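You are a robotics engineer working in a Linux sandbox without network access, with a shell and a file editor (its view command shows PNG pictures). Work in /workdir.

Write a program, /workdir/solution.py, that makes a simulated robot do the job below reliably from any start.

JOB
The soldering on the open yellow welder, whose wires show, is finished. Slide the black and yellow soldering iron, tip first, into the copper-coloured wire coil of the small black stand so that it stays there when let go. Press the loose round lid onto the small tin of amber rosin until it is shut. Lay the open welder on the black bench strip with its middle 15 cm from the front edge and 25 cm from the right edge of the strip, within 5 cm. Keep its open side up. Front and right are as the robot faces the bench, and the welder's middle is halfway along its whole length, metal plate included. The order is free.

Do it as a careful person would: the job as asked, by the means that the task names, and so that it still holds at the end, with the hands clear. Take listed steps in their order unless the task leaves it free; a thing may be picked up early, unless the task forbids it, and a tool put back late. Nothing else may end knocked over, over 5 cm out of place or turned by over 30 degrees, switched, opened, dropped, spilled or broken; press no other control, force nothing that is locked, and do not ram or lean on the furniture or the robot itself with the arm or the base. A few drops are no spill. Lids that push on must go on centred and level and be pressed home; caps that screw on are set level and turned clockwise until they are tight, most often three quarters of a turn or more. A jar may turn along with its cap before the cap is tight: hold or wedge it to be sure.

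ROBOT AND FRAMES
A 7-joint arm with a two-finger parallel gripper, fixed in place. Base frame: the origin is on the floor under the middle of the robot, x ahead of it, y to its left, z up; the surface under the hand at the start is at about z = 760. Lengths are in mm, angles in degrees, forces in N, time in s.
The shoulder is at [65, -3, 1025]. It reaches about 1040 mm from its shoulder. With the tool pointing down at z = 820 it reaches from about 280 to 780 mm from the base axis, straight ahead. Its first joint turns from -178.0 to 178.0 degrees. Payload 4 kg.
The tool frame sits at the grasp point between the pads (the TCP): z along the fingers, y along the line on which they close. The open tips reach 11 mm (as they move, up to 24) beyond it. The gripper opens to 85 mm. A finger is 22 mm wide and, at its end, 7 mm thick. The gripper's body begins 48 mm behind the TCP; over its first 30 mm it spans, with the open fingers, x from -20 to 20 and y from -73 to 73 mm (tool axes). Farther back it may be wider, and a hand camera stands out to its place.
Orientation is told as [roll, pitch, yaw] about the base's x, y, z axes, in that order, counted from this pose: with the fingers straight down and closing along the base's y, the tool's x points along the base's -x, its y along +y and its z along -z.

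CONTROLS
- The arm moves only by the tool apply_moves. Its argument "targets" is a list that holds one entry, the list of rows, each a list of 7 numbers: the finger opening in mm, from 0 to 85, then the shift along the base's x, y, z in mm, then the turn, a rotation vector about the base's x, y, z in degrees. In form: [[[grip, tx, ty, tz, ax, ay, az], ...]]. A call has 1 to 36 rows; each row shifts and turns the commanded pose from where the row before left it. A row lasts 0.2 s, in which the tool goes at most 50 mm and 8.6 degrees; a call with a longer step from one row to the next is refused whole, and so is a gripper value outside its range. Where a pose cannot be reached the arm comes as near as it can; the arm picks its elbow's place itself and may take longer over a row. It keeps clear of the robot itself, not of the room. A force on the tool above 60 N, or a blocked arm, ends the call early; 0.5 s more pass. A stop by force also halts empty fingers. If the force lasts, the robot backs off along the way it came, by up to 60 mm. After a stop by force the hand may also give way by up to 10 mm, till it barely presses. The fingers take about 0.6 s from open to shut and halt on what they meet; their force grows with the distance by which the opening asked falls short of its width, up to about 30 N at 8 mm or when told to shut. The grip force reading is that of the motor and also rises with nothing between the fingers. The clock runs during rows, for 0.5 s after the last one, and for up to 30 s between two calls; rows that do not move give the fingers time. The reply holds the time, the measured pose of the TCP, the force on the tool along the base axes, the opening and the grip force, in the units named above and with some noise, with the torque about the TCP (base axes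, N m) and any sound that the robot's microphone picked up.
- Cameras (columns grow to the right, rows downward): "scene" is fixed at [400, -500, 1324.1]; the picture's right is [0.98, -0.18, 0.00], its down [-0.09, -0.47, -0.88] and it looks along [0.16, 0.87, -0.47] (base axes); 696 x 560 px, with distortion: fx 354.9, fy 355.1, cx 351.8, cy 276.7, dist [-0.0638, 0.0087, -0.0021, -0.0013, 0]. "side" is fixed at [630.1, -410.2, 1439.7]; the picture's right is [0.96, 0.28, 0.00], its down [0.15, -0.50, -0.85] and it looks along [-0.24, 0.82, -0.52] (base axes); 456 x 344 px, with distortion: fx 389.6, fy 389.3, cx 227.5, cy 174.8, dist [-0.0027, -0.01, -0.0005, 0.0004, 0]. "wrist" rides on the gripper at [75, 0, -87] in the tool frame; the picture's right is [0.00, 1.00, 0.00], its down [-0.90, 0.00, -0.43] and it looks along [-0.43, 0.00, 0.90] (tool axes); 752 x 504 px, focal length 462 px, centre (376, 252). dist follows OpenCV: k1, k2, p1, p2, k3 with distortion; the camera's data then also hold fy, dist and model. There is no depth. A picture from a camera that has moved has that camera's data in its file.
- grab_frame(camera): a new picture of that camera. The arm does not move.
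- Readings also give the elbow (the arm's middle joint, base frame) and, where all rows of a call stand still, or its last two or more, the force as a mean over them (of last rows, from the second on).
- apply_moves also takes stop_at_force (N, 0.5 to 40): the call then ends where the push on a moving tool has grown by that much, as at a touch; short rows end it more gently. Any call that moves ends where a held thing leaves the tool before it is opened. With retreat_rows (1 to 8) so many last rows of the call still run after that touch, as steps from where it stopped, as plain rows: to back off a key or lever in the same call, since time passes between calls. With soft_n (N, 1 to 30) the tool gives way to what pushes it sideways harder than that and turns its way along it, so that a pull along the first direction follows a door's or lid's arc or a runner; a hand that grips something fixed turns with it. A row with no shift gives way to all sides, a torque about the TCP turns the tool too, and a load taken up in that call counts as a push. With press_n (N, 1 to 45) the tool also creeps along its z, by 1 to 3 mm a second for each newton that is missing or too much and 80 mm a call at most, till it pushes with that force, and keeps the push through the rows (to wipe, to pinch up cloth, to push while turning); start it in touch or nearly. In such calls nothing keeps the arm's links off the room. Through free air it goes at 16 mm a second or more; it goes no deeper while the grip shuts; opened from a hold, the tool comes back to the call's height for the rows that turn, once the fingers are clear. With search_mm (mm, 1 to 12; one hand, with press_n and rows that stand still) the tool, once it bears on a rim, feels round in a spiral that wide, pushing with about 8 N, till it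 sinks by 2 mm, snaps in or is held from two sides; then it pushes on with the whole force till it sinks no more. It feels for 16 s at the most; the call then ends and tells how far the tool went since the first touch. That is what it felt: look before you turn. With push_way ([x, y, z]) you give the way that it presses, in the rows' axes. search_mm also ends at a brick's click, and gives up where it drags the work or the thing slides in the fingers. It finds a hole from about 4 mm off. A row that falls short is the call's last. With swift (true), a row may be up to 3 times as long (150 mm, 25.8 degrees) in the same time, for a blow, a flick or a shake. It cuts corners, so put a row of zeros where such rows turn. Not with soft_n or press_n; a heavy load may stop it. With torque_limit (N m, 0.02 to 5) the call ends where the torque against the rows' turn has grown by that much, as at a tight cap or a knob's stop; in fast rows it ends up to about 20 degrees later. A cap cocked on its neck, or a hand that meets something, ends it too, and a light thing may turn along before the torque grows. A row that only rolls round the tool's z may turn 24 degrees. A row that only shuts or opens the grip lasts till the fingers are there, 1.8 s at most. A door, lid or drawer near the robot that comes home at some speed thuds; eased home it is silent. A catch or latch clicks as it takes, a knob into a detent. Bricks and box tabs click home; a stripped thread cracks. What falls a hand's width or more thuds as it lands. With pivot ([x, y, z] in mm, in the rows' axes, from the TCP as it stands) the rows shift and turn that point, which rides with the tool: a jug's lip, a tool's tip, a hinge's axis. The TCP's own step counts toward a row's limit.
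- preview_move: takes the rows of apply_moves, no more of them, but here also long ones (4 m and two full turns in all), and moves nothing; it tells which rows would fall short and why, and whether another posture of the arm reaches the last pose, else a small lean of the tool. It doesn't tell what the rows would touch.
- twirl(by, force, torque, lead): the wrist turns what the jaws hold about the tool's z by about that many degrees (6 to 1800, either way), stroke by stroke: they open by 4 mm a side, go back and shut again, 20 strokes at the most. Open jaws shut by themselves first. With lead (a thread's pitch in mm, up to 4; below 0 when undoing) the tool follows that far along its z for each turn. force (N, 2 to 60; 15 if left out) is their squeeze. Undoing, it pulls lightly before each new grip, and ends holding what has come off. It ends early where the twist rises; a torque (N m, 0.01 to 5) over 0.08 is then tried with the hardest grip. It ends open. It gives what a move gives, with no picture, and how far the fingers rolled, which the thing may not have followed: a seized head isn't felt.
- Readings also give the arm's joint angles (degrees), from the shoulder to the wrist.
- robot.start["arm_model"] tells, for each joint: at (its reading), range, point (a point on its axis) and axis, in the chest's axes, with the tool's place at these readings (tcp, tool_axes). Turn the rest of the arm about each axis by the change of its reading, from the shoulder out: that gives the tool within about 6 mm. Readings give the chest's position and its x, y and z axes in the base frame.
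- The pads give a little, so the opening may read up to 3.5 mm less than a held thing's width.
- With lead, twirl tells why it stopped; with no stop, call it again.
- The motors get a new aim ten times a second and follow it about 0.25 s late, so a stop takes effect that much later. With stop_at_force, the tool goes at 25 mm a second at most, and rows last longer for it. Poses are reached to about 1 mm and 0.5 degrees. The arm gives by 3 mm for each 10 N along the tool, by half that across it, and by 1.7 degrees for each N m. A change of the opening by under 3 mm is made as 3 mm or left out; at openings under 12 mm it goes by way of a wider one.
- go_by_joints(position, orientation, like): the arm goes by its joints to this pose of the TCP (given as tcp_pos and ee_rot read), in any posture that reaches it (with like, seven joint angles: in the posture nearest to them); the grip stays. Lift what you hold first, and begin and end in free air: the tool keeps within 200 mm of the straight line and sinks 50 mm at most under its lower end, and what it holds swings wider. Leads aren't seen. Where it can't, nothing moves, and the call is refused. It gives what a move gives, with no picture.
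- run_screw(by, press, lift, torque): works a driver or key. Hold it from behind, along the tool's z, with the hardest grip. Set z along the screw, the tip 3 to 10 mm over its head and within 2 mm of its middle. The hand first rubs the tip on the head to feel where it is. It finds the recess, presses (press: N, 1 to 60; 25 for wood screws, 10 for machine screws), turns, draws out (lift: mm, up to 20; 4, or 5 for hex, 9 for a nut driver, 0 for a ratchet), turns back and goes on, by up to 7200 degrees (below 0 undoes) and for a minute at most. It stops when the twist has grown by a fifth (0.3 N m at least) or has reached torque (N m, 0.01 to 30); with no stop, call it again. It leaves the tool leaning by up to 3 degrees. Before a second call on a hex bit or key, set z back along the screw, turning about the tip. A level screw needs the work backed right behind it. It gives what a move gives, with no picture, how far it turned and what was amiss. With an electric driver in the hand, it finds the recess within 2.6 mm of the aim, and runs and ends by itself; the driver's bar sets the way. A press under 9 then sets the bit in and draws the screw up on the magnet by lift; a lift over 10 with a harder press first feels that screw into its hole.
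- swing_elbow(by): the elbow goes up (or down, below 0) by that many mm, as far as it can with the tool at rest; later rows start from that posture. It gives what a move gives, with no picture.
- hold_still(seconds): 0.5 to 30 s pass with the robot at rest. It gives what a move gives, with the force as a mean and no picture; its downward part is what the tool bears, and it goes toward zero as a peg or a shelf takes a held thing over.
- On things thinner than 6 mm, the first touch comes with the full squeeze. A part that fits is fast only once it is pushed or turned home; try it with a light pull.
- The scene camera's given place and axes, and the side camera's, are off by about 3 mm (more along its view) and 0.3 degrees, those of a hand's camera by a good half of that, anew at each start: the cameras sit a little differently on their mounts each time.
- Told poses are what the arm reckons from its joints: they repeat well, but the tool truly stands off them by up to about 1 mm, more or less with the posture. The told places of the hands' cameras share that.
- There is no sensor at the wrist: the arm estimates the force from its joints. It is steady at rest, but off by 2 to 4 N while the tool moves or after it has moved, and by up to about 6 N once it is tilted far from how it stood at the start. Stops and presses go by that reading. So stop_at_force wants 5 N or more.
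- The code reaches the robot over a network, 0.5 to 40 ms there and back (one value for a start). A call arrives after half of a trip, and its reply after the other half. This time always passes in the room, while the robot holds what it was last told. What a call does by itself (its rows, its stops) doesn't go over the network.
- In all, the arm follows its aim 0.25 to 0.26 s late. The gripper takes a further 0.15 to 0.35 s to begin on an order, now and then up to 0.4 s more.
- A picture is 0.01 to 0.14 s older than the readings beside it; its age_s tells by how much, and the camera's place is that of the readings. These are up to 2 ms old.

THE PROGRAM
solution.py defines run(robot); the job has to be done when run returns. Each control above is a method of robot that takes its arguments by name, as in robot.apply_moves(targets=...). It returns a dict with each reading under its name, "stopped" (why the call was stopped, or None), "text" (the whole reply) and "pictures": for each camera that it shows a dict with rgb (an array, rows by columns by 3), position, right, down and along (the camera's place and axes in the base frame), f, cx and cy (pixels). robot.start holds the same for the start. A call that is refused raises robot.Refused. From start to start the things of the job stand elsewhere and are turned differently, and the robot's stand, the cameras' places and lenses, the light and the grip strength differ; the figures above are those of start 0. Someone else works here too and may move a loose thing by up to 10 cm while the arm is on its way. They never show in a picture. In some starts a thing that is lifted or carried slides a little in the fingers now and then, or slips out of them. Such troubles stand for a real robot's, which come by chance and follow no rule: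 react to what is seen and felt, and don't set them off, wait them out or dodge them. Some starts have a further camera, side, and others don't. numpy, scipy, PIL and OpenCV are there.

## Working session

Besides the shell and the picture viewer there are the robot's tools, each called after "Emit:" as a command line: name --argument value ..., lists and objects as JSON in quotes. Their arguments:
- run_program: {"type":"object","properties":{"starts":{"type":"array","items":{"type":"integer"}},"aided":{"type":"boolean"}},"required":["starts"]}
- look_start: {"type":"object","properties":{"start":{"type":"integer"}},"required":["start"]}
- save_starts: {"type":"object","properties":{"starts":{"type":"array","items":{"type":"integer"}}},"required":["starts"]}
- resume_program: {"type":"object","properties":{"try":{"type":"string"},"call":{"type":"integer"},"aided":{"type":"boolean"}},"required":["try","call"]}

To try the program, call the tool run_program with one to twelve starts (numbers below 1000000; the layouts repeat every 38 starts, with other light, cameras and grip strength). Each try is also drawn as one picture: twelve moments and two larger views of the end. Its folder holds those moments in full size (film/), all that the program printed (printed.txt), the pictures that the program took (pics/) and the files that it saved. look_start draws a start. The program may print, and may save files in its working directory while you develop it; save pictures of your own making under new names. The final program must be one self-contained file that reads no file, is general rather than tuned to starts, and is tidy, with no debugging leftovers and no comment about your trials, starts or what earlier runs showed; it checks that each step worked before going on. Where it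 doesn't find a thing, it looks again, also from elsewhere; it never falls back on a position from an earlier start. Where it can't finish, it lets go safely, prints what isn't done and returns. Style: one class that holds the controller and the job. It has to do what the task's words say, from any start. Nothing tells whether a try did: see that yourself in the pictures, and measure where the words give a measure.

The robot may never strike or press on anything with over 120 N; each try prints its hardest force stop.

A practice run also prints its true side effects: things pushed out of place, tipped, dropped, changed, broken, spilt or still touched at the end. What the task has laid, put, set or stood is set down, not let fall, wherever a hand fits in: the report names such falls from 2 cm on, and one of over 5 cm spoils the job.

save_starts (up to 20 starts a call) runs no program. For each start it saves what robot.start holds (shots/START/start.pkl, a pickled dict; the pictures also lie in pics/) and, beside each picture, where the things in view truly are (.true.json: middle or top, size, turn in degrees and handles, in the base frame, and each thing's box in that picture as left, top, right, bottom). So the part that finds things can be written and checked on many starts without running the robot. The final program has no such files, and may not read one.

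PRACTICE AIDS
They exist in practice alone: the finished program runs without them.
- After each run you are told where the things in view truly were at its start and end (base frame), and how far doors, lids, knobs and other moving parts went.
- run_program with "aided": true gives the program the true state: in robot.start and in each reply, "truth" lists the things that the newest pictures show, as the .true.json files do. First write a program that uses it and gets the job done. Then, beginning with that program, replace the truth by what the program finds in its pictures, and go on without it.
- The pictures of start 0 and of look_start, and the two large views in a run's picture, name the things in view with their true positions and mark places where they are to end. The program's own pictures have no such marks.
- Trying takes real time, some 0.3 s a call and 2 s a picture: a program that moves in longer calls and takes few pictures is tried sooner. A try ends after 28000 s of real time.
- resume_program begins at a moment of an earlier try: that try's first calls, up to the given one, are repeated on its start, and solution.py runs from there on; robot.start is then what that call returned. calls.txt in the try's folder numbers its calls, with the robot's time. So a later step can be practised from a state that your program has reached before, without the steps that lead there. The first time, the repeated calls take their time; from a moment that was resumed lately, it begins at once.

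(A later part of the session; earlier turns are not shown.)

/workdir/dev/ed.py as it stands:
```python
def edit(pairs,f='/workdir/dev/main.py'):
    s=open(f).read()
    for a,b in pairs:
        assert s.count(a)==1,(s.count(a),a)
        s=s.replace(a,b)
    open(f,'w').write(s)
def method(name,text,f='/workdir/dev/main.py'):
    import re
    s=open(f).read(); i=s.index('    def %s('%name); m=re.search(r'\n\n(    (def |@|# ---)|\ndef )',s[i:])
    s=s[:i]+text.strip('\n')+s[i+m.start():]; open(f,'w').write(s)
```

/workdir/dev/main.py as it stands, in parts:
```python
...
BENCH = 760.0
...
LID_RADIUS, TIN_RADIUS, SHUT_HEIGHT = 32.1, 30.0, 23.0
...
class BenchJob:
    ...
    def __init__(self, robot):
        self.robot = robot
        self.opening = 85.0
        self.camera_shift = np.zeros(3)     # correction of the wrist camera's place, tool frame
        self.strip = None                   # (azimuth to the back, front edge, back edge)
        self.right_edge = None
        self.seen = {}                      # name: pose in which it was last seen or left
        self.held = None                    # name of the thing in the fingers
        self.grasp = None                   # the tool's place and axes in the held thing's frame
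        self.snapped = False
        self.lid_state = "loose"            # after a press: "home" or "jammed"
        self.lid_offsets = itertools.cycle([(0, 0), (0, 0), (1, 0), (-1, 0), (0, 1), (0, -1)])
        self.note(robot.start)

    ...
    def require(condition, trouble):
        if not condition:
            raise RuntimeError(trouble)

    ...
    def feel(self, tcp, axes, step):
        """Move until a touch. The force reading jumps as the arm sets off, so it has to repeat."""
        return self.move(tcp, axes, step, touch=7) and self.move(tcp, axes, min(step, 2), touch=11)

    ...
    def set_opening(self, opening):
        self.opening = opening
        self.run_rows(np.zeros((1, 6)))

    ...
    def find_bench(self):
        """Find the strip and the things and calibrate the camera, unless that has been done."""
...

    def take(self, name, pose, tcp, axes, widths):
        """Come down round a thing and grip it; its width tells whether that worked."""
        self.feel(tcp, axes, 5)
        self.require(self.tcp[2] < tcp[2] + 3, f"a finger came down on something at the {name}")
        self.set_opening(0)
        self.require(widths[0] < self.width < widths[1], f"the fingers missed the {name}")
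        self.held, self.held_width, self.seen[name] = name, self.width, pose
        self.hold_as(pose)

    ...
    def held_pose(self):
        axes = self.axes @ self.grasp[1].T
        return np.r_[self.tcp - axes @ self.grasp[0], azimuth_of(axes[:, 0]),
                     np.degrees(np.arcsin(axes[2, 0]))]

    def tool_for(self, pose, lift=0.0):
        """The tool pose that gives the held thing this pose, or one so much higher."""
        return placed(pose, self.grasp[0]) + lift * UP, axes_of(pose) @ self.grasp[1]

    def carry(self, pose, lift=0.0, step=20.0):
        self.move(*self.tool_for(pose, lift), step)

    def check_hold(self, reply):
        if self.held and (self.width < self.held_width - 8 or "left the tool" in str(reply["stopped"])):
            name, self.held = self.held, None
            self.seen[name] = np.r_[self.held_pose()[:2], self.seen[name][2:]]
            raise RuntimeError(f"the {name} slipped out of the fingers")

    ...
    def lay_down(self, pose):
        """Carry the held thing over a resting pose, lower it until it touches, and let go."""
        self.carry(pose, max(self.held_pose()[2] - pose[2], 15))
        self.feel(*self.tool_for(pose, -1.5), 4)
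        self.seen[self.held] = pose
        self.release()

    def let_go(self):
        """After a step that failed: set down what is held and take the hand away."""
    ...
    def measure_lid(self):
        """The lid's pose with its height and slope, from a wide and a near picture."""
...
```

```bash
cd /workdir/dev; sed -n 700,1100p main.py; cat harness.py; cat ed.py; cat lg.sh
```

```text
        return poses

    def measure_lid(self):
        """The lid's pose with its height and slope, from a wide and a near picture."""
        rough, wide = self.locate("lid")
        near = self.look_at(rough, -20, 240)
        guess, score = self.match([wide, near], "lid", np.r_[rough[:3] + 9 * UP, 0, 0], (6, 6, 15, 0, 0))
        fits = [self.fit([wide, near], "lid", np.r_[guess[:3], azimuth, 0], (5, 5, 5, 0.01, 3))
                for azimuth in (0, 45, 90, 135)]
        lid, share = max(fits, key=lambda fit: fit[1])
        self.require(score > 0.4 and share > 0.4, "the lid could not be measured")
        lid[4] = max(abs(pose[4]) for pose, _ in fits)
        self.seen["lid"] = lid
        return lid

    def take_lid(self, lid, tilts):
        """Grip the lid. It is sighted as the tin will be, so that the camera's errors cancel."""
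        flat = lid[2] < BENCH + 12
        top = np.r_[lid[:2], BENCH + 8 if flat else lid[2] - 1]
        tcp, axes = self.choose(self.poses_over(top - 8 * UP, LID_GRIP + 8, tilts), "lid")
        lid = np.r_[top, azimuth_of(axes[:, 0]), 0]
        behind = tcp - SIGHT_BEHIND * heading(lid[3])
        self.hover(behind if self.room(behind + SIGHT_ABOVE * UP, axes, "lid") > 10 else tcp, axes, SIGHT_ABOVE)
        if flat:
            found, share = self.fit_circle(self.look(), "lid", lid)
            self.require(share > 0.45, "the lid has been moved")
            lid[:2], tcp = found[:2], tcp + np.r_[found[:2] - top[:2], 0]
        self.move(tcp + 30 * UP, axes)
        self.take("lid", lid, tcp, axes, (61, 70))
        self.hold_as(lid + np.r_[((self.tcp - lid[:3]) @ axes[:, 1]) * axes[:, 1], 0, 0])

    def sight_tin(self, tin, azimuth):
        """With the lid in hand, get the tin into view just ahead of it and measure its rim."""
        def view_from(behind, height):
            pose = np.r_[tin[:2] - behind * heading(azimuth)[:2], BENCH + height, azimuth, 0]
            start = self.held_pose()
            if self.clearance(np.linspace(start[:3], pose[:3], 40), "lid", "tin", "iron") < 65:
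                self.carry(start, BENCH + 115 - start[2])
                self.carry(pose, max(115 - height, 0))
            if self.clearance(pose[None, :3], "lid", "tin", "iron") > 60:
                self.carry(pose)
            return self.look()

        for behind in (None, 30, 105, -45):
            if behind is not None:
                found = self.search([view_from(behind, 135)], "tin", tin, 130)
                if found is None:
                    continue
                tin = found
            view = view_from(SIGHT_BEHIND, RESTING["tin"][0] + SIGHT_ABOVE)
            rim, share = self.fit_circle(view, "tin", tin)
            if share > 0.5:
                self.seen["tin"] = rim
                return rim, view
        raise RuntimeError("the tin is no longer where it was")

    def lid_shows_at(self, view):
        """Where the held lid shows, in the tool frame. This changes when it slides or tips."""
        return (self.fit_circle(view, "lid", self.held_pose())[0][:3] - self.tcp) @ self.axes

    def put_lid_on(self, tin):
        """Lower the lid over the rim; where it lands on the rim instead, lift it and aim anew."""
        gripped = self.lid_shows_at(self.look())
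        self.move(self.tcp + 30 * UP, self.axes, 8)
        tilt = np.degrees(np.arcsin(self.axes[2, 0]))
        _, axes = self.choose(self.poses_over(tin[:3], LID_GRIP + 8, (tilt,)), "tin", "lid")
        azimuth = azimuth_of(axes[:, 0])
        for offset in itertools.islice(self.lid_offsets, 4):
            tin, view = self.sight_tin(tin, azimuth)
            self.require(apart(self.lid_shows_at(view), gripped) < 1.6, "the lid has slid in the fingers")
            shut = np.r_[tin[:2], BENCH + SHUT_HEIGHT, azimuth, 0]
            shut[:3] = placed(shut, (*offset, 0))
            self.carry(shut, max(16, self.held_pose()[2] - shut[2] - 20))
            self.settle(*self.tool_for(shut, 8), 0.45)
            self.snapped = False
            self.press_down(8, 6)
            above = self.held_pose()[2] - shut[2]
            if self.snapped or (-5 < above < 2.7 and apart(self.lid_shows_at(self.look()), gripped) < 1.6):
                self.seen["lid"] = shut
                self.release()
                return
            self.settle(*self.tool_for(shut, 14), 2)
        raise RuntimeError("the lid does not go over the rim")

    def press_lid(self, lid):
        """Press on the middle of the lid with the shut fingers; its snap or height tells the outcome."""
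        self.opening = 0
        tcp, axes = self.choose(self.poses_over(np.r_[lid[:2], BENCH + SHUT_HEIGHT], 24, (0, 12, 24)),
                                "lid", "tin")
        self.hover(tcp, axes, 8)
        self.press_down(8, 6)
        self.require(self.tcp[2] > tcp[2] - 4, "the fingers missed the lid")
        self.press_down(45, 12)
        self.lid_state = "home" if self.snapped or self.tcp[2] < tcp[2] + 0.6 else "jammed"
        self.move(self.tcp + 70 * UP, self.axes, 15)

    @staticmethod
    def sits_on_tin(lid):
        above = lid[2] - BENCH - SHUT_HEIGHT
        return above > -4 and above + LID_RADIUS * np.sin(np.radians(lid[4])) < 4

    def shut_tin(self):
        lid = self.measure_lid()
        if self.lid_state == "home" and abs(lid[2] - BENCH - SHUT_HEIGHT) < 5 and lid[4] < 7:
            return
        if self.lid_state != "loose" or not self.sits_on_tin(lid):
            self.lid_state = "loose"
            if lid[2] > BENCH + 12:
                self.take_lid(lid, (0, 12, 24))
                self.move(self.tcp + 30 * UP, self.axes, 8)
                self.lay_down(self.free_place("lid", self.seen["lid"]))
                lid = self.measure_lid()
            tin, _ = self.locate("tin")
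            self.take_lid(lid, [tilt for tilt, radius in ((0, 705), (12, 765), (24, np.inf))
                                if apart(tin, SHOULDER) < radius])
            self.put_lid_on(tin)
            lid = self.measure_lid()
            self.require(self.snapped or self.sits_on_tin(lid), "the lid lies askew")
        self.press_lid(lid)
        self.require(self.lid_state == "home", "the lid is not home")

    # ------------------------------------------------------------ the iron

    @staticmethod
    def iron_at(mouth, depth, slope=COIL_SLOPE + 1.5):
        """The iron's pose on the line through the coil's mouth, with its tip so deep in."""
        line = np.r_[mouth[:4], slope]
        return np.r_[placed(line, (depth - IRON_TIP) * X), line[3:]]

    def measure_mouth(self, views, rough):
        mouth, share = self.fit(views, "stand", rough, (4, 4, 0.6, 0.25, 0.01))
        self.require(share > 0.45, "the mouth of the coil could not be measured")
        self.seen["stand"] = mouth
        return mouth

    def iron_in_coil(self):
        """Look at the stand: its pose, and the pose and depth of an iron that sticks in it."""
        mouth, view = self.locate("stand")
        guess, score = max((self.match([view], "iron", self.iron_at(mouth, depth, -30), (6, 3, 0, 4, 0))
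                            for depth in range(88, 10, -12)), key=lambda found: found[1])
        if score > 0.25:
            iron, share = self.fit([view], "iron", guess, (3, 3, 3, 2, 2))
            along, *across = (mouth[:3] - iron[:3]) @ axes_of(iron)
            if share > 0.35 and np.hypot(*across) < 10 and along < IRON_TIP and iron[4] < -15:
                self.seen["iron"] = iron
                return mouth, iron, IRON_TIP - along
        return mouth, None, 0.0

    def take_iron(self, iron, views):
        """Grip the handle, if possible so slanted that the camera sees the tip; tells if it does."""
        poses = []
        for turn, slant in ((0, 54.5), (0, 25), (0, 0), (180, 0), (180, 25)):
            axes = hand_axes(iron[3] + turn, slant + (-iron[4] if turn else iron[4]))
            lowest = 24 * abs(axes[2, 2]) + 11 * abs(axes[2, 0])
            tcp = placed(iron, [IRON_GRIP - (0 if slant > 50 else 4), 0, 10])
            poses.append((np.r_[tcp[:2], max(tcp[2], BENCH + lowest)], axes))
        self.opening = 48
        tcp, axes = self.choose(poses, "iron")
        self.hover(tcp, axes, 35)
        found, share = self.fit(views + [self.look()], "iron", iron, (3, 3, 1, 2, 1))
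        self.require(share > (0.64 if views else 0.35) and apart(found, iron) < 6, "the iron has been moved")
        self.take("iron", found, tcp + np.r_[found[:2] - iron[:2], 0], axes, (16, 26))
        return axes is poses[0][1]

    def measure_held_iron(self, view):
        """Note how the iron sits in the fingers, searching more widely if it has slid."""
        expected = self.held_pose()
        iron, share = self.fit([view], "iron", expected, (3, 3, 3, 1, 3))
        if share < 0.7:
            guess, _ = self.match([view], "iron", expected, (9, 0, 9, 0, 12))
            fits = [self.fit([view], "iron", guess + [0, 0, 0, 0, turn], (3, 3, 3, 1, 3)) for turn in (0, -4, 4)]
            iron, share = max([(iron, share), *fits], key=lambda fit: fit[1])
        self.hold_as(iron)
        self.require(share > 0.6, "the iron has shifted in the fingers")

    def aim_iron(self, mouth):
        """Measure iron and coil from either side of the stand, then point the tip at the mouth."""
        start = self.held_pose()
        self.carry(start, 30, step=8)
        self.measure_held_iron(self.look())
        tip = np.r_[placed(start, IRON_TIP * X)[:2], BENCH + 112, start[3]]
        self.carry(self.iron_at(tip, 0))
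        near = np.sign((tip[:3] - mouth[:3]) @ heading(mouth[3] + 90)) or 1
        views = []
        for side in (near, -near, near, -near):
            over = mouth[:3] + 20 * heading(mouth[3]) + 48 * side * heading(mouth[3] + 90) + 40 * UP
            self.carry(self.iron_at(np.r_[over, mouth[3]], 0))
            view = self.look()
            found = self.search([view], "stand", mouth, 130)
            self.require(found is not None, "the stand is no longer where it was")
            views = (views if apart(found, mouth) < 5 else []) + [view] * int(apart(found, mouth) < 15)
            mouth = self.seen["stand"] = found
            if len(views) == 2:
                break
        self.require(len(views) == 2, "the stand keeps moving")
        mouth = self.measure_mouth(views, self.match(views, "stand", mouth, (3, 3, 0, 4, 0))[0])
        self.measure_held_iron(views[-1])
        self.carry(self.iron_at(mouth, -32))
        self.measure_held_iron(self.look())
        self.settle(*self.tool_for(self.iron_at(mouth, -10)), 1.0)
        return mouth

    def slide_iron(self, mouth, depths):
        """Slide the iron in by stages. The light stand gives way unfelt, so the camera watches it."""
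        before = mouth
        for depth in depths:
            touched = self.feel(*self.tool_for(self.iron_at(mouth, depth)), 5)
            now, score = self.match([self.look()], "stand", before, (12, 4, 0, 0, 0))
            if score < 0.3 or apart(now, before) > 7 or (touched and depth < depths[-1]):
                self.carry(self.iron_at(mouth, -32), step=6)
                self.carry(self.iron_at(mouth, -32), 25)
                raise RuntimeError("the iron did not go into the coil")
            before = self.seen["stand"] = now
        self.seen["iron"] = self.held_pose()
        self.release()

    def stow_iron(self):
        full = IRON_TIP - IRON_COLLAR - 1.5
        mouth, iron, depth = self.iron_in_coil()
        if depth > full - 12:
            return
        if iron is not None:
            self.take_iron(iron, [])
        else:
            rough, view = self.locate("iron")
            iron, _ = self.fit([view], "iron", rough, (3, 3, 1, 2, 1))
            if not self.take_iron(iron, [view]):
                self.carry(iron, 100, step=10)
                handy = np.r_[mouth[:3] + 260 * heading(self.strip[0] - 90), self.strip[0] + 95]
                self.lay_down(self.free_place("iron", handy))
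                raise RuntimeError("the iron had to be laid down for a better grip")
            mouth, depth = self.aim_iron(mouth), -32
        self.slide_iron(mouth, [stage for stage in (14, 34, 60, full) if stage > depth])
        self.require(self.iron_in_coil()[2] > full - 12, "the iron does not sit in the coil")

    # ------------------------------------------------------------ the welder

    def lay_welder(self):
        if self.right_edge is None:
            self.right_edge = self.find_right_edge()
        goal = self.on_bench(self.right_edge - GOAL_FROM_RIGHT, GOAL_FROM_FRONT, RESTING["welder"][0])
        welder, _ = self.locate("welder")
        if apart(welder, goal) < 24:
            return
        places = [np.r_[goal + shift, welder[3] + turn, 0] for turn in (0, -20, 20, -45, 45)
                  for shift in (np.zeros(3), *arc(0, X, Y, 18, 0, 315, 8))]
        place = max(places, key=lambda pose: min(self.clearance(self.points_of("welder", pose), "welder"), 45))
        cage = placed(welder, [-32, WELDER_AXIS, -1])
        tcp, axes = self.choose([(cage, hand_axes(welder[3] + turn, tilt))
                                 for turn, tilt in ((0, 15), (0, 30), (0, 0), (180, 0), (180, 15))], "welder")
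        self.hover(tcp, axes, 65)
        found, score = self.match([self.look()], "welder", welder, (8, 8, 0, 4, 0))
        self.require(score > 0.45 and apart(found, welder) < 7, "the welder has been moved")
        self.take("welder", welder, tcp, axes, (56, 72))
        path = np.vstack([self.points_of("welder", pose) for pose in np.linspace(welder, place, 12)])
        self.carry(welder, 22 if self.clearance(path, "welder") > 40 else 45, step=6)
        self.lay_down(place)
        welder, _ = self.locate("welder")
        self.require(apart(welder, goal) < 24, "the welder is off its place")

    # ------------------------------------------------------------ the job

    def attempt(self, step, tries):
        """Run a step until it works. Returns None then, else what went wrong last."""
        for _ in range(tries):
            try:
                self.find_bench()
                step()
                return None
            except (RuntimeError, self.robot.Refused) as error:
                trouble = str(error)
                print(f"Setback: {trouble}.")
            try:
                self.let_go()
            except (RuntimeError, self.robot.Refused) as error:
                print(f"Setback while letting go: {error}.")
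        return trouble

    def run(self):
        """Do the three steps, then go over them again: each looks first and mends what is amiss."""
        steps = {"the rosin tin is not shut": self.shut_tin,
                 "the soldering iron is not in its stand": self.stow_iron,
                 "the open welder is not in its place": self.lay_welder}
        for step in steps.values():
            self.attempt(step, 5)
        troubles = {undone: self.attempt(step, 3) for undone, step in steps.items()}
        for undone, trouble in troubles.items():
            if trouble:
                print(f"Not done: {undone} ({trouble}).")
        if not any(troubles.values()):
            print("Done: the tin is shut, the iron is in its stand and the welder is in its place.")


def run(robot):
    BenchJob(robot).run()


# ======== dev harness
import pickle as _pk, traceback as _tb, time as _tm, sys as _sys
np.set_printoptions(suppress=True,precision=1,linewidth=200)
_run=run
_N={'lid':'rosin tin lid','tin':'rosin tin','rim':'rosin tin','iron':'soldering iron','stand':'iron stand coil','welder':'open welder'}
def _tpose(T,n):
    t=T[_N[n]]
    if n=='lid': return np.r_[np.add(t['centre'],[0,0,4]),0,0]
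    if n in('tin','rim'): return np.r_[np.add(t['centre'],[0,0,10]),0,0]
    if n=='iron':
        p=np.r_[t['centre'],t['yaw']+90,t['tilt']-90]; p[:3]=placed(p,[-2,0,0]); return p
    if n=='stand':
        p=np.r_[t['top'],t['yaw']+180,-35]; p[:3]=placed(p,[-72,0,0]); return p
    return np.r_[t['centre'],t['yaw'],0]
def run(robot):
    log=open('log.txt','w'); T={}; shots=[]; st={'n':0,'t':0}
    def P(*a): print(*a,file=log)
    def who():
        return '/'.join([f.name for f in _tb.extract_stack() if f.name not in('w','run','attempt','run_rows','who','call','<module>','<genexpr>','<dictcomp>','look')][-3:])
    class R:
        start=robot.start; Refused=robot.Refused
        def __getattr__(s,k):
            def call(**kw):
                st['n']+=1; w0=_tm.time()
                try: o=getattr(robot,k)(**kw)
                except robot.Refused as e: P('!! refused',k,kw if k!='apply_moves' else '',e); raise
                for t in o.get('truth') or []:
                    n=t['name']
                    if n in T and 'centre' in t and n in('rosin tin','rosin tin lid','soldering iron','iron stand','open welder') and n!=_N.get(job.held) and np.linalg.norm(np.subtract(t['centre'],T[n]['centre']))>2.5:
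                        P('!! moved',n,T[n]['centre'],T[n]['yaw'],'->',t['centre'],t['yaw'],t['tilt'])
                    T[n]=t
                if k=='grab_frame':
                    pic=dict(o['pictures'][kw['camera']]); pic['rgb']=cv2.imencode('.png',pic['rgb'])[1]
                    shots.append(dict(tag=who(),pic=pic,truth=dict(T),p=job.tcp,R=job.axes,w=job.width,shift=job.camera_shift,seen=dict(job.seen),held=job.held and job.held_pose())); P('  pic',len(shots)-1,who())
                elif k=='preview_move':
                    if o.get('would fall short'): P('  preview',str(o.get('would fall short'))[:150])
                else:
                    ex=[x[:20]+(':'+str(o[x]) if x=='heard' else '') for x in o if x=='heard' or x.startswith('out of')]
                    P(st['n'],o['t'],'x%.1f'%((_tm.time()-w0)/max(o['t']-st['t'],.1)),k[:5],who(),np.array(o['tcp_pos']),'F',np.array(o['contact_force']),'w',o['gripper_width'],'q',np.round(o['joint angles']).astype(int),*(['!!',str(o['stopped'])[:60],ex] if o['stopped'] or ex else []))
                    st['t']=o['t']
                return o
            return call
    job=BenchJob(R())
    def E(n,p):
        if p is None or _N.get(n) not in T: return ''
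        d=p-_tpose(T,n); d[3]=wrap(d[3]); return 'err %s'%(d if n in('iron','stand','welder') else d[:3])
    def wrapm(name,fmt):
        f=getattr(job,name)
        def w(*a,**k):
            r=f(*a,**k); P('     ',name,fmt(a,r)); return r
        setattr(job,name,w)
    for m in('match','fit'): wrapm(m,lambda a,r:'%s %s %.2f %s'%(a[1],r[0],r[1],E(a[1],r[0])))
    for m in('find_strip','find_right_edge'): wrapm(m,lambda a,r:'%s %s %s'%(np.array(r),getattr(job,'last_score',''),strip()))
    wrapm('calibrate',lambda a,r:job.camera_shift); wrapm('iron_in_coil',lambda a,r:r[2]); wrapm('lid_shows_at',lambda a,r:'%s %s'%(r,[(T[n]['centre'],T[n]['tilt']) for n in ('rosin tin lid','rosin tin') if n in T]))
    def strip():
        S=T.get('black bench strip')
        if not S: return ''
        f=S['yaw']+90; c=np.array(S['top']); return 'true',f,round(c@heading(f)-135),round(c@heading(f-90)+670)
    req=job.require
    def require(c,t):
        if not c: P('!! FAIL',t)
        req(c,t)
    job.require=require
    def nuts(tag):
        S=T.get('black bench strip')
        if not S: return
        f=S['yaw']+90; c=np.array(S['top']); B=np.array([heading(f-90),heading(f)])
        job.look_from(c+np.array([460,245])@B+200*UP,f-14,53)
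        ref=(np.array([[763,414,0],[768,408.4,0],[762.6,432,0],[774.6,433,0],[760,458.4,0],[743,474,0]])-[187,527,0])@np.array([heading(-45),heading(45)]).T; yaw=[-149,-112,110,67,-109,67]; out=[]
        for t in robot.hold_still(seconds=0.5)['truth']:
            if t['name']=='nut':
                d=np.linalg.norm(ref-B@(t['centre']-c),axis=1); k=d.argmin(); out.append('%d:%.0f/%.0f/%d'%(k,d[k],wrap(t['yaw']-f+45-yaw[k]),t['tilt']))
        P('NUTS',tag,*sorted(out))
    if globals().get('_NUTS'):
        lw=job.lay_welder
        def lw2():
            if 'nuts' in st: return lw()
            st['nuts']=1; nuts('before'); lw(); nuts('after')
        job.lay_welder=lw2
    if '_tweak' in globals(): _tweak(job,P)
    t0=_tm.process_time()
    try: job.run()
    finally:
        print('t',st['t'],'calls',st['n'],'pics',len(shots),'cpu %.0f'%(_tm.process_time()-t0)); log.close(); _pk.dump(shots,open('shots.pkl','wb'))
def edit(pairs,f='/workdir/dev/main.py'):
    s=open(f).read()
    for a,b in pairs:
        assert s.count(a)==1,(s.count(a),a)
        s=s.replace(a,b)
    open(f,'w').write(s)
def method(name,text,f='/workdir/dev/main.py'):
    import re
    s=open(f).read(); i=s.index('    def %s('%name); m=re.search(r'\n\n(    (def |@|# ---)|\ndef )',s[i:])
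    s=s[:i]+text.strip('\n')+s[i+m.start():]; open(f,'w').write(s)
#!/bin/bash
# lg.sh run pattern
for f in /workdir/runs/$1*/log.txt; do echo "== $(basename $(dirname $f))"; grep -E "$2" $f | sed -e 's/apply //' -e 's/  */ /g' -e 's/stopped in row [0-9]*: the force on the tool.*a /touch /' | cut -c1-${3:-150}; done
```

View /workdir/start0/pics/000_scene.png

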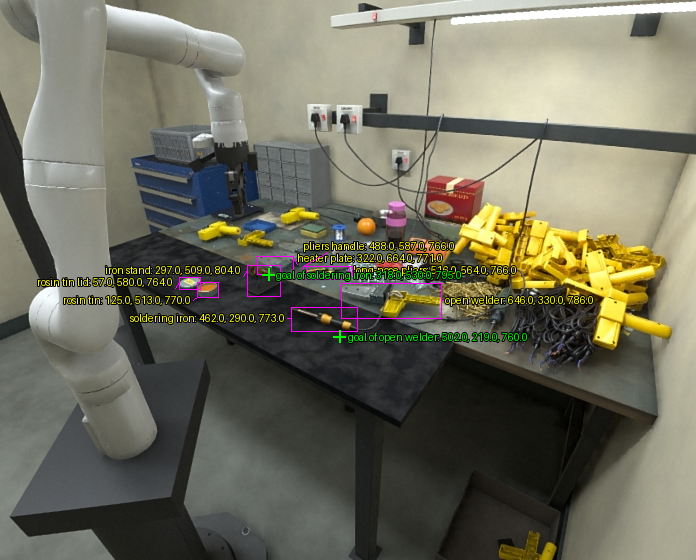

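```bash
cd /workdir; ls runs | tail -40; grep -n -E "lay_welder|lay_down|release|take/" runs/015*12*/log.txt | cut -c1-190 | tail -30
```

```text
006_start21
006_start3
006_start8
007_start1
008_start15
008_start27
008_start3
008_start8
009_start0
009_start10
009_start2
009_start27
009_start5
009_start7
010_start0
010_start5
011_start0
012_start0
012_start10
012_start2
012_start27
012_start7
013_start0
014_start5
015_start0
015_start11
015_start12
015_start13
015_start14
015_start16
015_start17
015_start5
016_start0
016_start14
016_start17
016_start5
017_start0
017_start14
017_start17
017_start5
45:30 42.4 x1.0 apply take/feel/move [ 56.7 510.2 777.8] F [-0.2 -0.7  0.4] w 85.2 q [ 73  49 -29  92  30  46 -24]
46:31 44.2 x1.2 apply take_lid/take/set_opening [ 57.  510.5 778.1] F [-0.9 -0.3  4.3] w 65.2 q [ 73  49 -29  92  30  46 -24]
73:49 64.1 x1.2 apply put_lid_on/release/set_opening [341.9 330.8 795.9] F [-1.4 -0.2  2.2] w 85.2 q [ 35  39 -21 108  22  37 -20]
74:50 65.6 x0.8 apply put_lid_on/release/move [342.2 330.7 848.6] F [-0.6 -0.3  1.2] w 85.2 q [ 33  33 -24 105  18  45 -17]
116:76 101.5 x0.8 apply take/feel/move [495.1 195.8 783. ] F [0.2 2.3 1.7] w 48.0 q [-13  80 -48  56   6  91 125]
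117:77 103.3 x1.2 apply take_iron/take/set_opening [495.1 195.7 783.2] F [0.3 2.4 1.8] w 20.4 q [-13  80 -48  56   6  92 125]
148:96 125.1 x2.3 apply slide_iron/release/set_opening [246.5 390.5 876. ] F [0.4 2.4 1.5] w 48.4 q [ 56  22 -19 123  44  24 -67]
149:97 126.6 x2.2 apply slide_iron/release/move [246.4 390.7 931. ] F [0.  2.4 0.6] w 48.4 q [ 49  16 -27 118  32  34 -55]
171:106 144.8 x2.9 go_by lay_welder/find_right_edge/look_from [389.7 266.6 988.3] F [0.6 0.1 0.7] w 85.2 q [  96   27   29  114   51   59 -128]
172:107 145.5 x1.3 apply lay_welder/find_right_edge/look_from [389.8 266.6 988.2] F [0.6 0.2 0.7] w 85.2 q [  96   27   29  114   51   59 -128]
173:  pic 28 lay_welder/find_right_edge/look_from
179:113 157.8 x0.8 apply lay_welder/hover/move [636.7 300.4 884.9] F [-0.2  0.8  1.8] w 85.2 q [ 48  52  32  62 -13  64 -57]
180:114 158.9 x0.8 apply lay_welder/hover/move [636.4 300.2 849.6] F [-0.6  0.1  0.7] w 85.2 q [ 48  54  31  65 -13  59 -57]
181:  pic 30 _run_code/lw2/lay_welder
183:116 162.3 x0.9 apply take/feel/move [636.1 300.7 784.9] F [-0.8  0.1  1.6] w 85.2 q [ 48  59  30  68 -14  52 -58]
184:117 163.9 x1.9 apply lay_welder/take/set_opening [636.2 300.4 784.8] F [0.  0.8 2. ] w 62.0 q [ 48  59  30  67 -14  52 -58]
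185:118 165.4 x12.1 apply lay_welder/carry/move [636.8 300.  807.2] F [-1.2  0.7 -2.7] w 62.0 q [ 48  57  30  66 -14  54 -58]
186:119 168.1 x8.6 apply lay_down/carry/move [491.1 190.6 806.9] F [-1.1  0.3  2. ] w 62.0 q [ 54  40  32 109 -13  30 -52]
187:120 169.1 x7.8 apply lay_down/feel/move [491.4 190.5 806.8] F [-1.2 -0.1  1.8] w 62.0 q [ 54  40  32 109 -13  30 -52] !! stopped in row 3: the force on the tool changed by as much a []
188:121 170.5 x7.1 apply lay_down/feel/move [491.6 190.5 806.8] F [-1.  -1.4  0.6] w 62.0 q [ 54  40  32 109 -13  29 -53] !! stopped in row 4: the force on the tool changed by as much a []
189:122 171.6 x7.8 apply lay_down/release/set_opening [491.9 190.6 806.9] F [-1.  -1.   1.3] w 85.2 q [ 54  40  32 109 -13  30 -52]
190:123 173.1 x7.4 apply lay_down/release/move [491.4 190.3 861.9] F [-1.3  0.9  0.9] w 85.2 q [ 57  34  36 106 -10  38 -54]
```

```bash
cd /workdir/dev; ./lg.sh 015_start17 'lid_shows_at|FAIL|moved|snap' 200; ./lg.sh 015_start1[0-6] 'lid_shows_at' 200
```

```text
== 015_start17
 lid_shows_at [ 0.5 -0.2 9.8] [([92.0, 544.0, 764.0], 0), ([189.0, 663.0, 770.0], 0)]
 lid_shows_at [-0.5 0.3 10.3] [([179.0, 614.0, 814.0], 0), ([189.0, 663.0, 770.0], 0)]
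 lid_shows_at [-2.7 -0.1 9.8] [([188.0, 664.0, 780.0], 1), ([188.0, 663.0, 770.0], 0)]
 lid_shows_at [-2.8 0.1 9.9] [([180.0, 615.0, 817.0], 1), ([188.0, 662.0, 770.0], 0)]
!! FAIL the lid has slid in the fingers
 lid_shows_at [ 0.1 -0.1 10.1] [([92.0, 545.0, 764.0], 0), ([188.0, 662.0, 770.0], 0)]
 lid_shows_at [ 0.6 -0.3 9.7] [([179.0, 615.0, 813.0], 0), ([188.0, 662.0, 770.0], 0)]
 lid_shows_at [ 0.8 -0.1 9.8] [([179.0, 615.0, 814.0], 1), ([188.0, 663.0, 770.0], 0)]
 lid_shows_at [-9.1 -0.3 10. ] [([179.0, 615.0, 822.0], 1), ([188.0, 663.0, 770.0], 0)]
!! FAIL the lid has slid in the fingers
!! moved rosin tin lid [92.0, 545.0, 771.0] -42.0 -> [92.0, 545.0, 764.0] -43.0 0
 lid_shows_at [0.3 0. 9.7] [([92.0, 545.0, 764.0], 0), ([188.0, 663.0, 770.0], 0)]
 lid_shows_at [ 0.3 -0.2 9.8] [([179.0, 615.0, 814.0], 0), ([188.0, 663.0, 770.0], 0)]
 lid_shows_at [0.1 0. 9.8] [([179.0, 615.0, 815.0], 0), ([188.0, 662.0, 770.0], 0)]
 lid_shows_at [-0.7 0.1 9.8] [([179.0, 615.0, 815.0], 2), ([188.0, 662.0, 770.0], 0)]
 lid_shows_at [-0.9 0.1 9.9] [([188.0, 664.0, 780.0], 1), ([188.0, 663.0, 770.0], 0)]
!! moved rosin tin [188.0, 664.0, 770.0] 42.0 -> [189.0, 667.0, 770.0] 42.0 0
!! moved rosin tin lid [188.0, 664.0, 780.0] -50.0 -> [189.0, 667.0, 779.0] -50.0 0
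149 175.3 x1.8 shut_tin/press_lid/press_down [188.6 666.5 806.1] F [ -1.8 -14.5 44.5] w 0.0 q [ 84 64 17 44 -16 73 7] !! None ['heard:snap']
!! moved soldering iron [301.0, 443.0, 844.0] -53.0 -> [301.0, 443.0, 840.0] -49.0 60
!! moved soldering iron [301.0, 443.0, 840.0] -49.0 -> [373.0, 407.0, 841.0] 13.0 59
!! moved soldering iron [373.0, 407.0, 841.0] 13.0 -> [371.0, 405.0, 840.0] 12.0 60
!! moved iron stand [333.0, 474.0, 804.0] -45.0 -> [340.0, 436.0, 804.0] 46.0 0
== 015_start11
 lid_shows_at [-0.3 -0.2 9.4] [([21.0, 615.0, 764.0], 0), ([68.0, 695.0, 770.0], 0)]
 lid_shows_at [-1.1 -0.2 9.8] [([68.0, 647.0, 814.0], 0), ([68.0, 695.0, 770.0], 0)]
 lid_shows_at [-0.1 -0.2 9.5] [([67.0, 696.0, 780.0], 0), ([67.0, 695.0, 770.0], 0)]
== 015_start12
 lid_shows_at [-0.8 0. 10. ] [([57.0, 509.0, 764.0], 0), ([340.0, 330.0, 770.0], 0)]
 lid_shows_at [ 0.7 0.6 10.5] [([309.0, 293.0, 813.0], 0), ([340.0, 330.0, 770.0], 0)]
 lid_shows_at [ 0.5 0.1 10.6] [([309.0, 293.0, 813.0], 0), ([341.0, 330.0, 770.0], 0)]
 lid_shows_at [ 0.5 0.1 10.6] [([341.0, 330.0, 780.0], 0), ([341.0, 330.0, 770.0], 0)]
== 015_start13
 lid_shows_at [-0.2 -0.2 9.8] [([127.0, 580.0, 764.0], 0), ([296.0, 579.0, 770.0], 0)]
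 lid_shows_at [0.5 0.1 9.8] [([278.0, 534.0, 814.0], 0), ([296.0, 579.0, 770.0], 0)]
 lid_shows_at [0.1 0. 9.7] [([297.0, 580.0, 780.0], 0), ([297.0, 580.0, 770.0], 0)]
== 015_start14
 lid_shows_at [-0.3 -0.1 10. ] [([56.0, 580.0, 764.0], 0), ([214.0, 637.0, 770.0], 0)]
 lid_shows_at [0.2 0. 9.8] [([202.0, 590.0, 813.0], 0), ([214.0, 637.0, 770.0], 0)]
 lid_shows_at [0.5 0.1 9.9] [([214.0, 638.0, 780.0], 0), ([214.0, 638.0, 770.0], 0)]
== 015_start16
 lid_shows_at [0.4 0.1 9.9] [([56.0, 580.0, 764.0], 0), ([247.0, 370.0, 770.0], 0)]
 lid_shows_at [ 0.2 0.4 10. ] [([224.0, 327.0, 815.0], 0), ([247.0, 370.0, 770.0], 0)]
 lid_shows_at [ 0.9 -0.2 9.7] [([247.0, 370.0, 780.0], 0), ([247.0, 370.0, 770.0], 0)]
```

```bash
cd /workdir/dev; cp main.py main_ctx5.py; cat > p30.py <<'EOF'
from ed import *
edit([
('''    def take(self, name, pose, tcp, axes, widths):''','''    def take(self, name, pose, tcp, axes, widths, opening=0.0):'''),
('''        self.set_opening(0)
        self.require(widths[0]''','''        self.set_opening(opening)
        self.require(widths[0]'''),
('''        if self.held and (self.width < self.held_width - 8 or "left the tool" in str(reply["stopped"])):
''','''        empty = self.width < max(self.held_width - 8, self.opening + 1)
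        if self.held and (empty or "left the tool" in str(reply["stopped"])):
'''),
('''        self.held = None                    # name of the thing in the fingers
''','''        self.held = None                    # name of the thing in the fingers
        self.held_width = 0.0
'''),
('''    def shut_tin(self):
        lid = self.measure_lid()
        if self.lid_state == "home" and abs(lid[2] - BENCH - SHUT_HEIGHT) < 5 and lid[4] < 7:
            return
''','''    def is_shut(self, lid):
        return self.lid_state == "home" and abs(lid[2] - BENCH - SHUT_HEIGHT) < 5 and lid[4] < 7

    def shut_tin(self):
        lid = self.measure_lid()
        if self.is_shut(lid):
            return
'''),
('''        self.require(self.lid_state == "home", "the lid is not home")
''','''        self.require(self.is_shut(self.measure_lid()), "the lid is not home")
'''),
('''        self.take("welder", welder, tcp, axes, (56, 72))
''','''        self.take("welder", welder, tcp, axes, (59.5, 72), opening=58)
'''),
('''else 45, step=6)
        self.lay_down(place)''','''else 45, step=8)
        self.lay_down(place)'''),
('''        self.carry(pose, max(self.held_pose()[2] - pose[2], 15))
        self.feel(*self.tool_for(pose, -1.5), 4)''','''        self.carry(pose, max(self.held_pose()[2] - pose[2], 15), step=30)
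        self.feel(*self.tool_for(pose, -1.5), 5)'''),
])
method('run','''
    def run(self):
        """Do the three steps; one that fails is taken up again when the others are done."""
        undone = {"the rosin tin is not shut": self.shut_tin,
                  "the soldering iron is not in its stand": self.stow_iron,
                  "the open welder is not in its place": self.lay_welder}
        for tries in (6, 3):
            undone = {lack: step for lack, step in undone.items() if not self.attempt(step, tries)}
        for lack in undone:
            print(f"Not done: {lack}.")
        if not undone:
            print("Done: the tin is shut, the iron is in its stand and the welder is in its place.")

''')
method('attempt','''
    def attempt(self, step, tries):
        """Run a step until it works, and tell whether it did. Each step looks before it acts."""
        for _ in range(tries):
            try:
                self.find_bench()
                step()
                return True
            except (RuntimeError, self.robot.Refused) as error:
                print(f"Setback: {error}.")
            try:
                self.let_go()
            except (RuntimeError, self.robot.Refused) as error:
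                print(f"Setback while letting go: {error}.")
        return False
''')
EOF
PYTHONPATH=. python p30.py; tail -42 main.py; cat main.py harness.py > ../solution.py
```

```text
        self.hover(tcp, axes, 65)
        found, score = self.match([self.look()], "welder", welder, (8, 8, 0, 4, 0))
        self.require(score > 0.45 and apart(found, welder) < 7, "the welder has been moved")
        self.take("welder", welder, tcp, axes, (59.5, 72), opening=58)
        path = np.vstack([self.points_of("welder", pose) for pose in np.linspace(welder, place, 12)])
        self.carry(welder, 22 if self.clearance(path, "welder") > 40 else 45, step=8)
        self.lay_down(place)
        welder, _ = self.locate("welder")
        self.require(apart(welder, goal) < 24, "the welder is off its place")

    # ------------------------------------------------------------ the job

    def attempt(self, step, tries):
        """Run a step until it works, and tell whether it did. Each step looks before it acts."""
        for _ in range(tries):
            try:
                self.find_bench()
                step()
                return True
            except (RuntimeError, self.robot.Refused) as error:
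                print(f"Setback: {error}.")
            try:
                self.let_go()
            except (RuntimeError, self.robot.Refused) as error:
                print(f"Setback while letting go: {error}.")
        return False

    def run(self):
        """Do the three steps; one that fails is taken up again when the others are done."""
        undone = {"the rosin tin is not shut": self.shut_tin,
                  "the soldering iron is not in its stand": self.stow_iron,
                  "the open welder is not in its place": self.lay_welder}
        for tries in (6, 3):
            undone = {lack: step for lack, step in undone.items() if not self.attempt(step, tries)}
        for lack in undone:
            print(f"Not done: {lack}.")
        if not undone:
            print("Done: the tin is shut, the iron is in its stand and the welder is in its place.")


def run(robot):
    BenchJob(robot).run()
```

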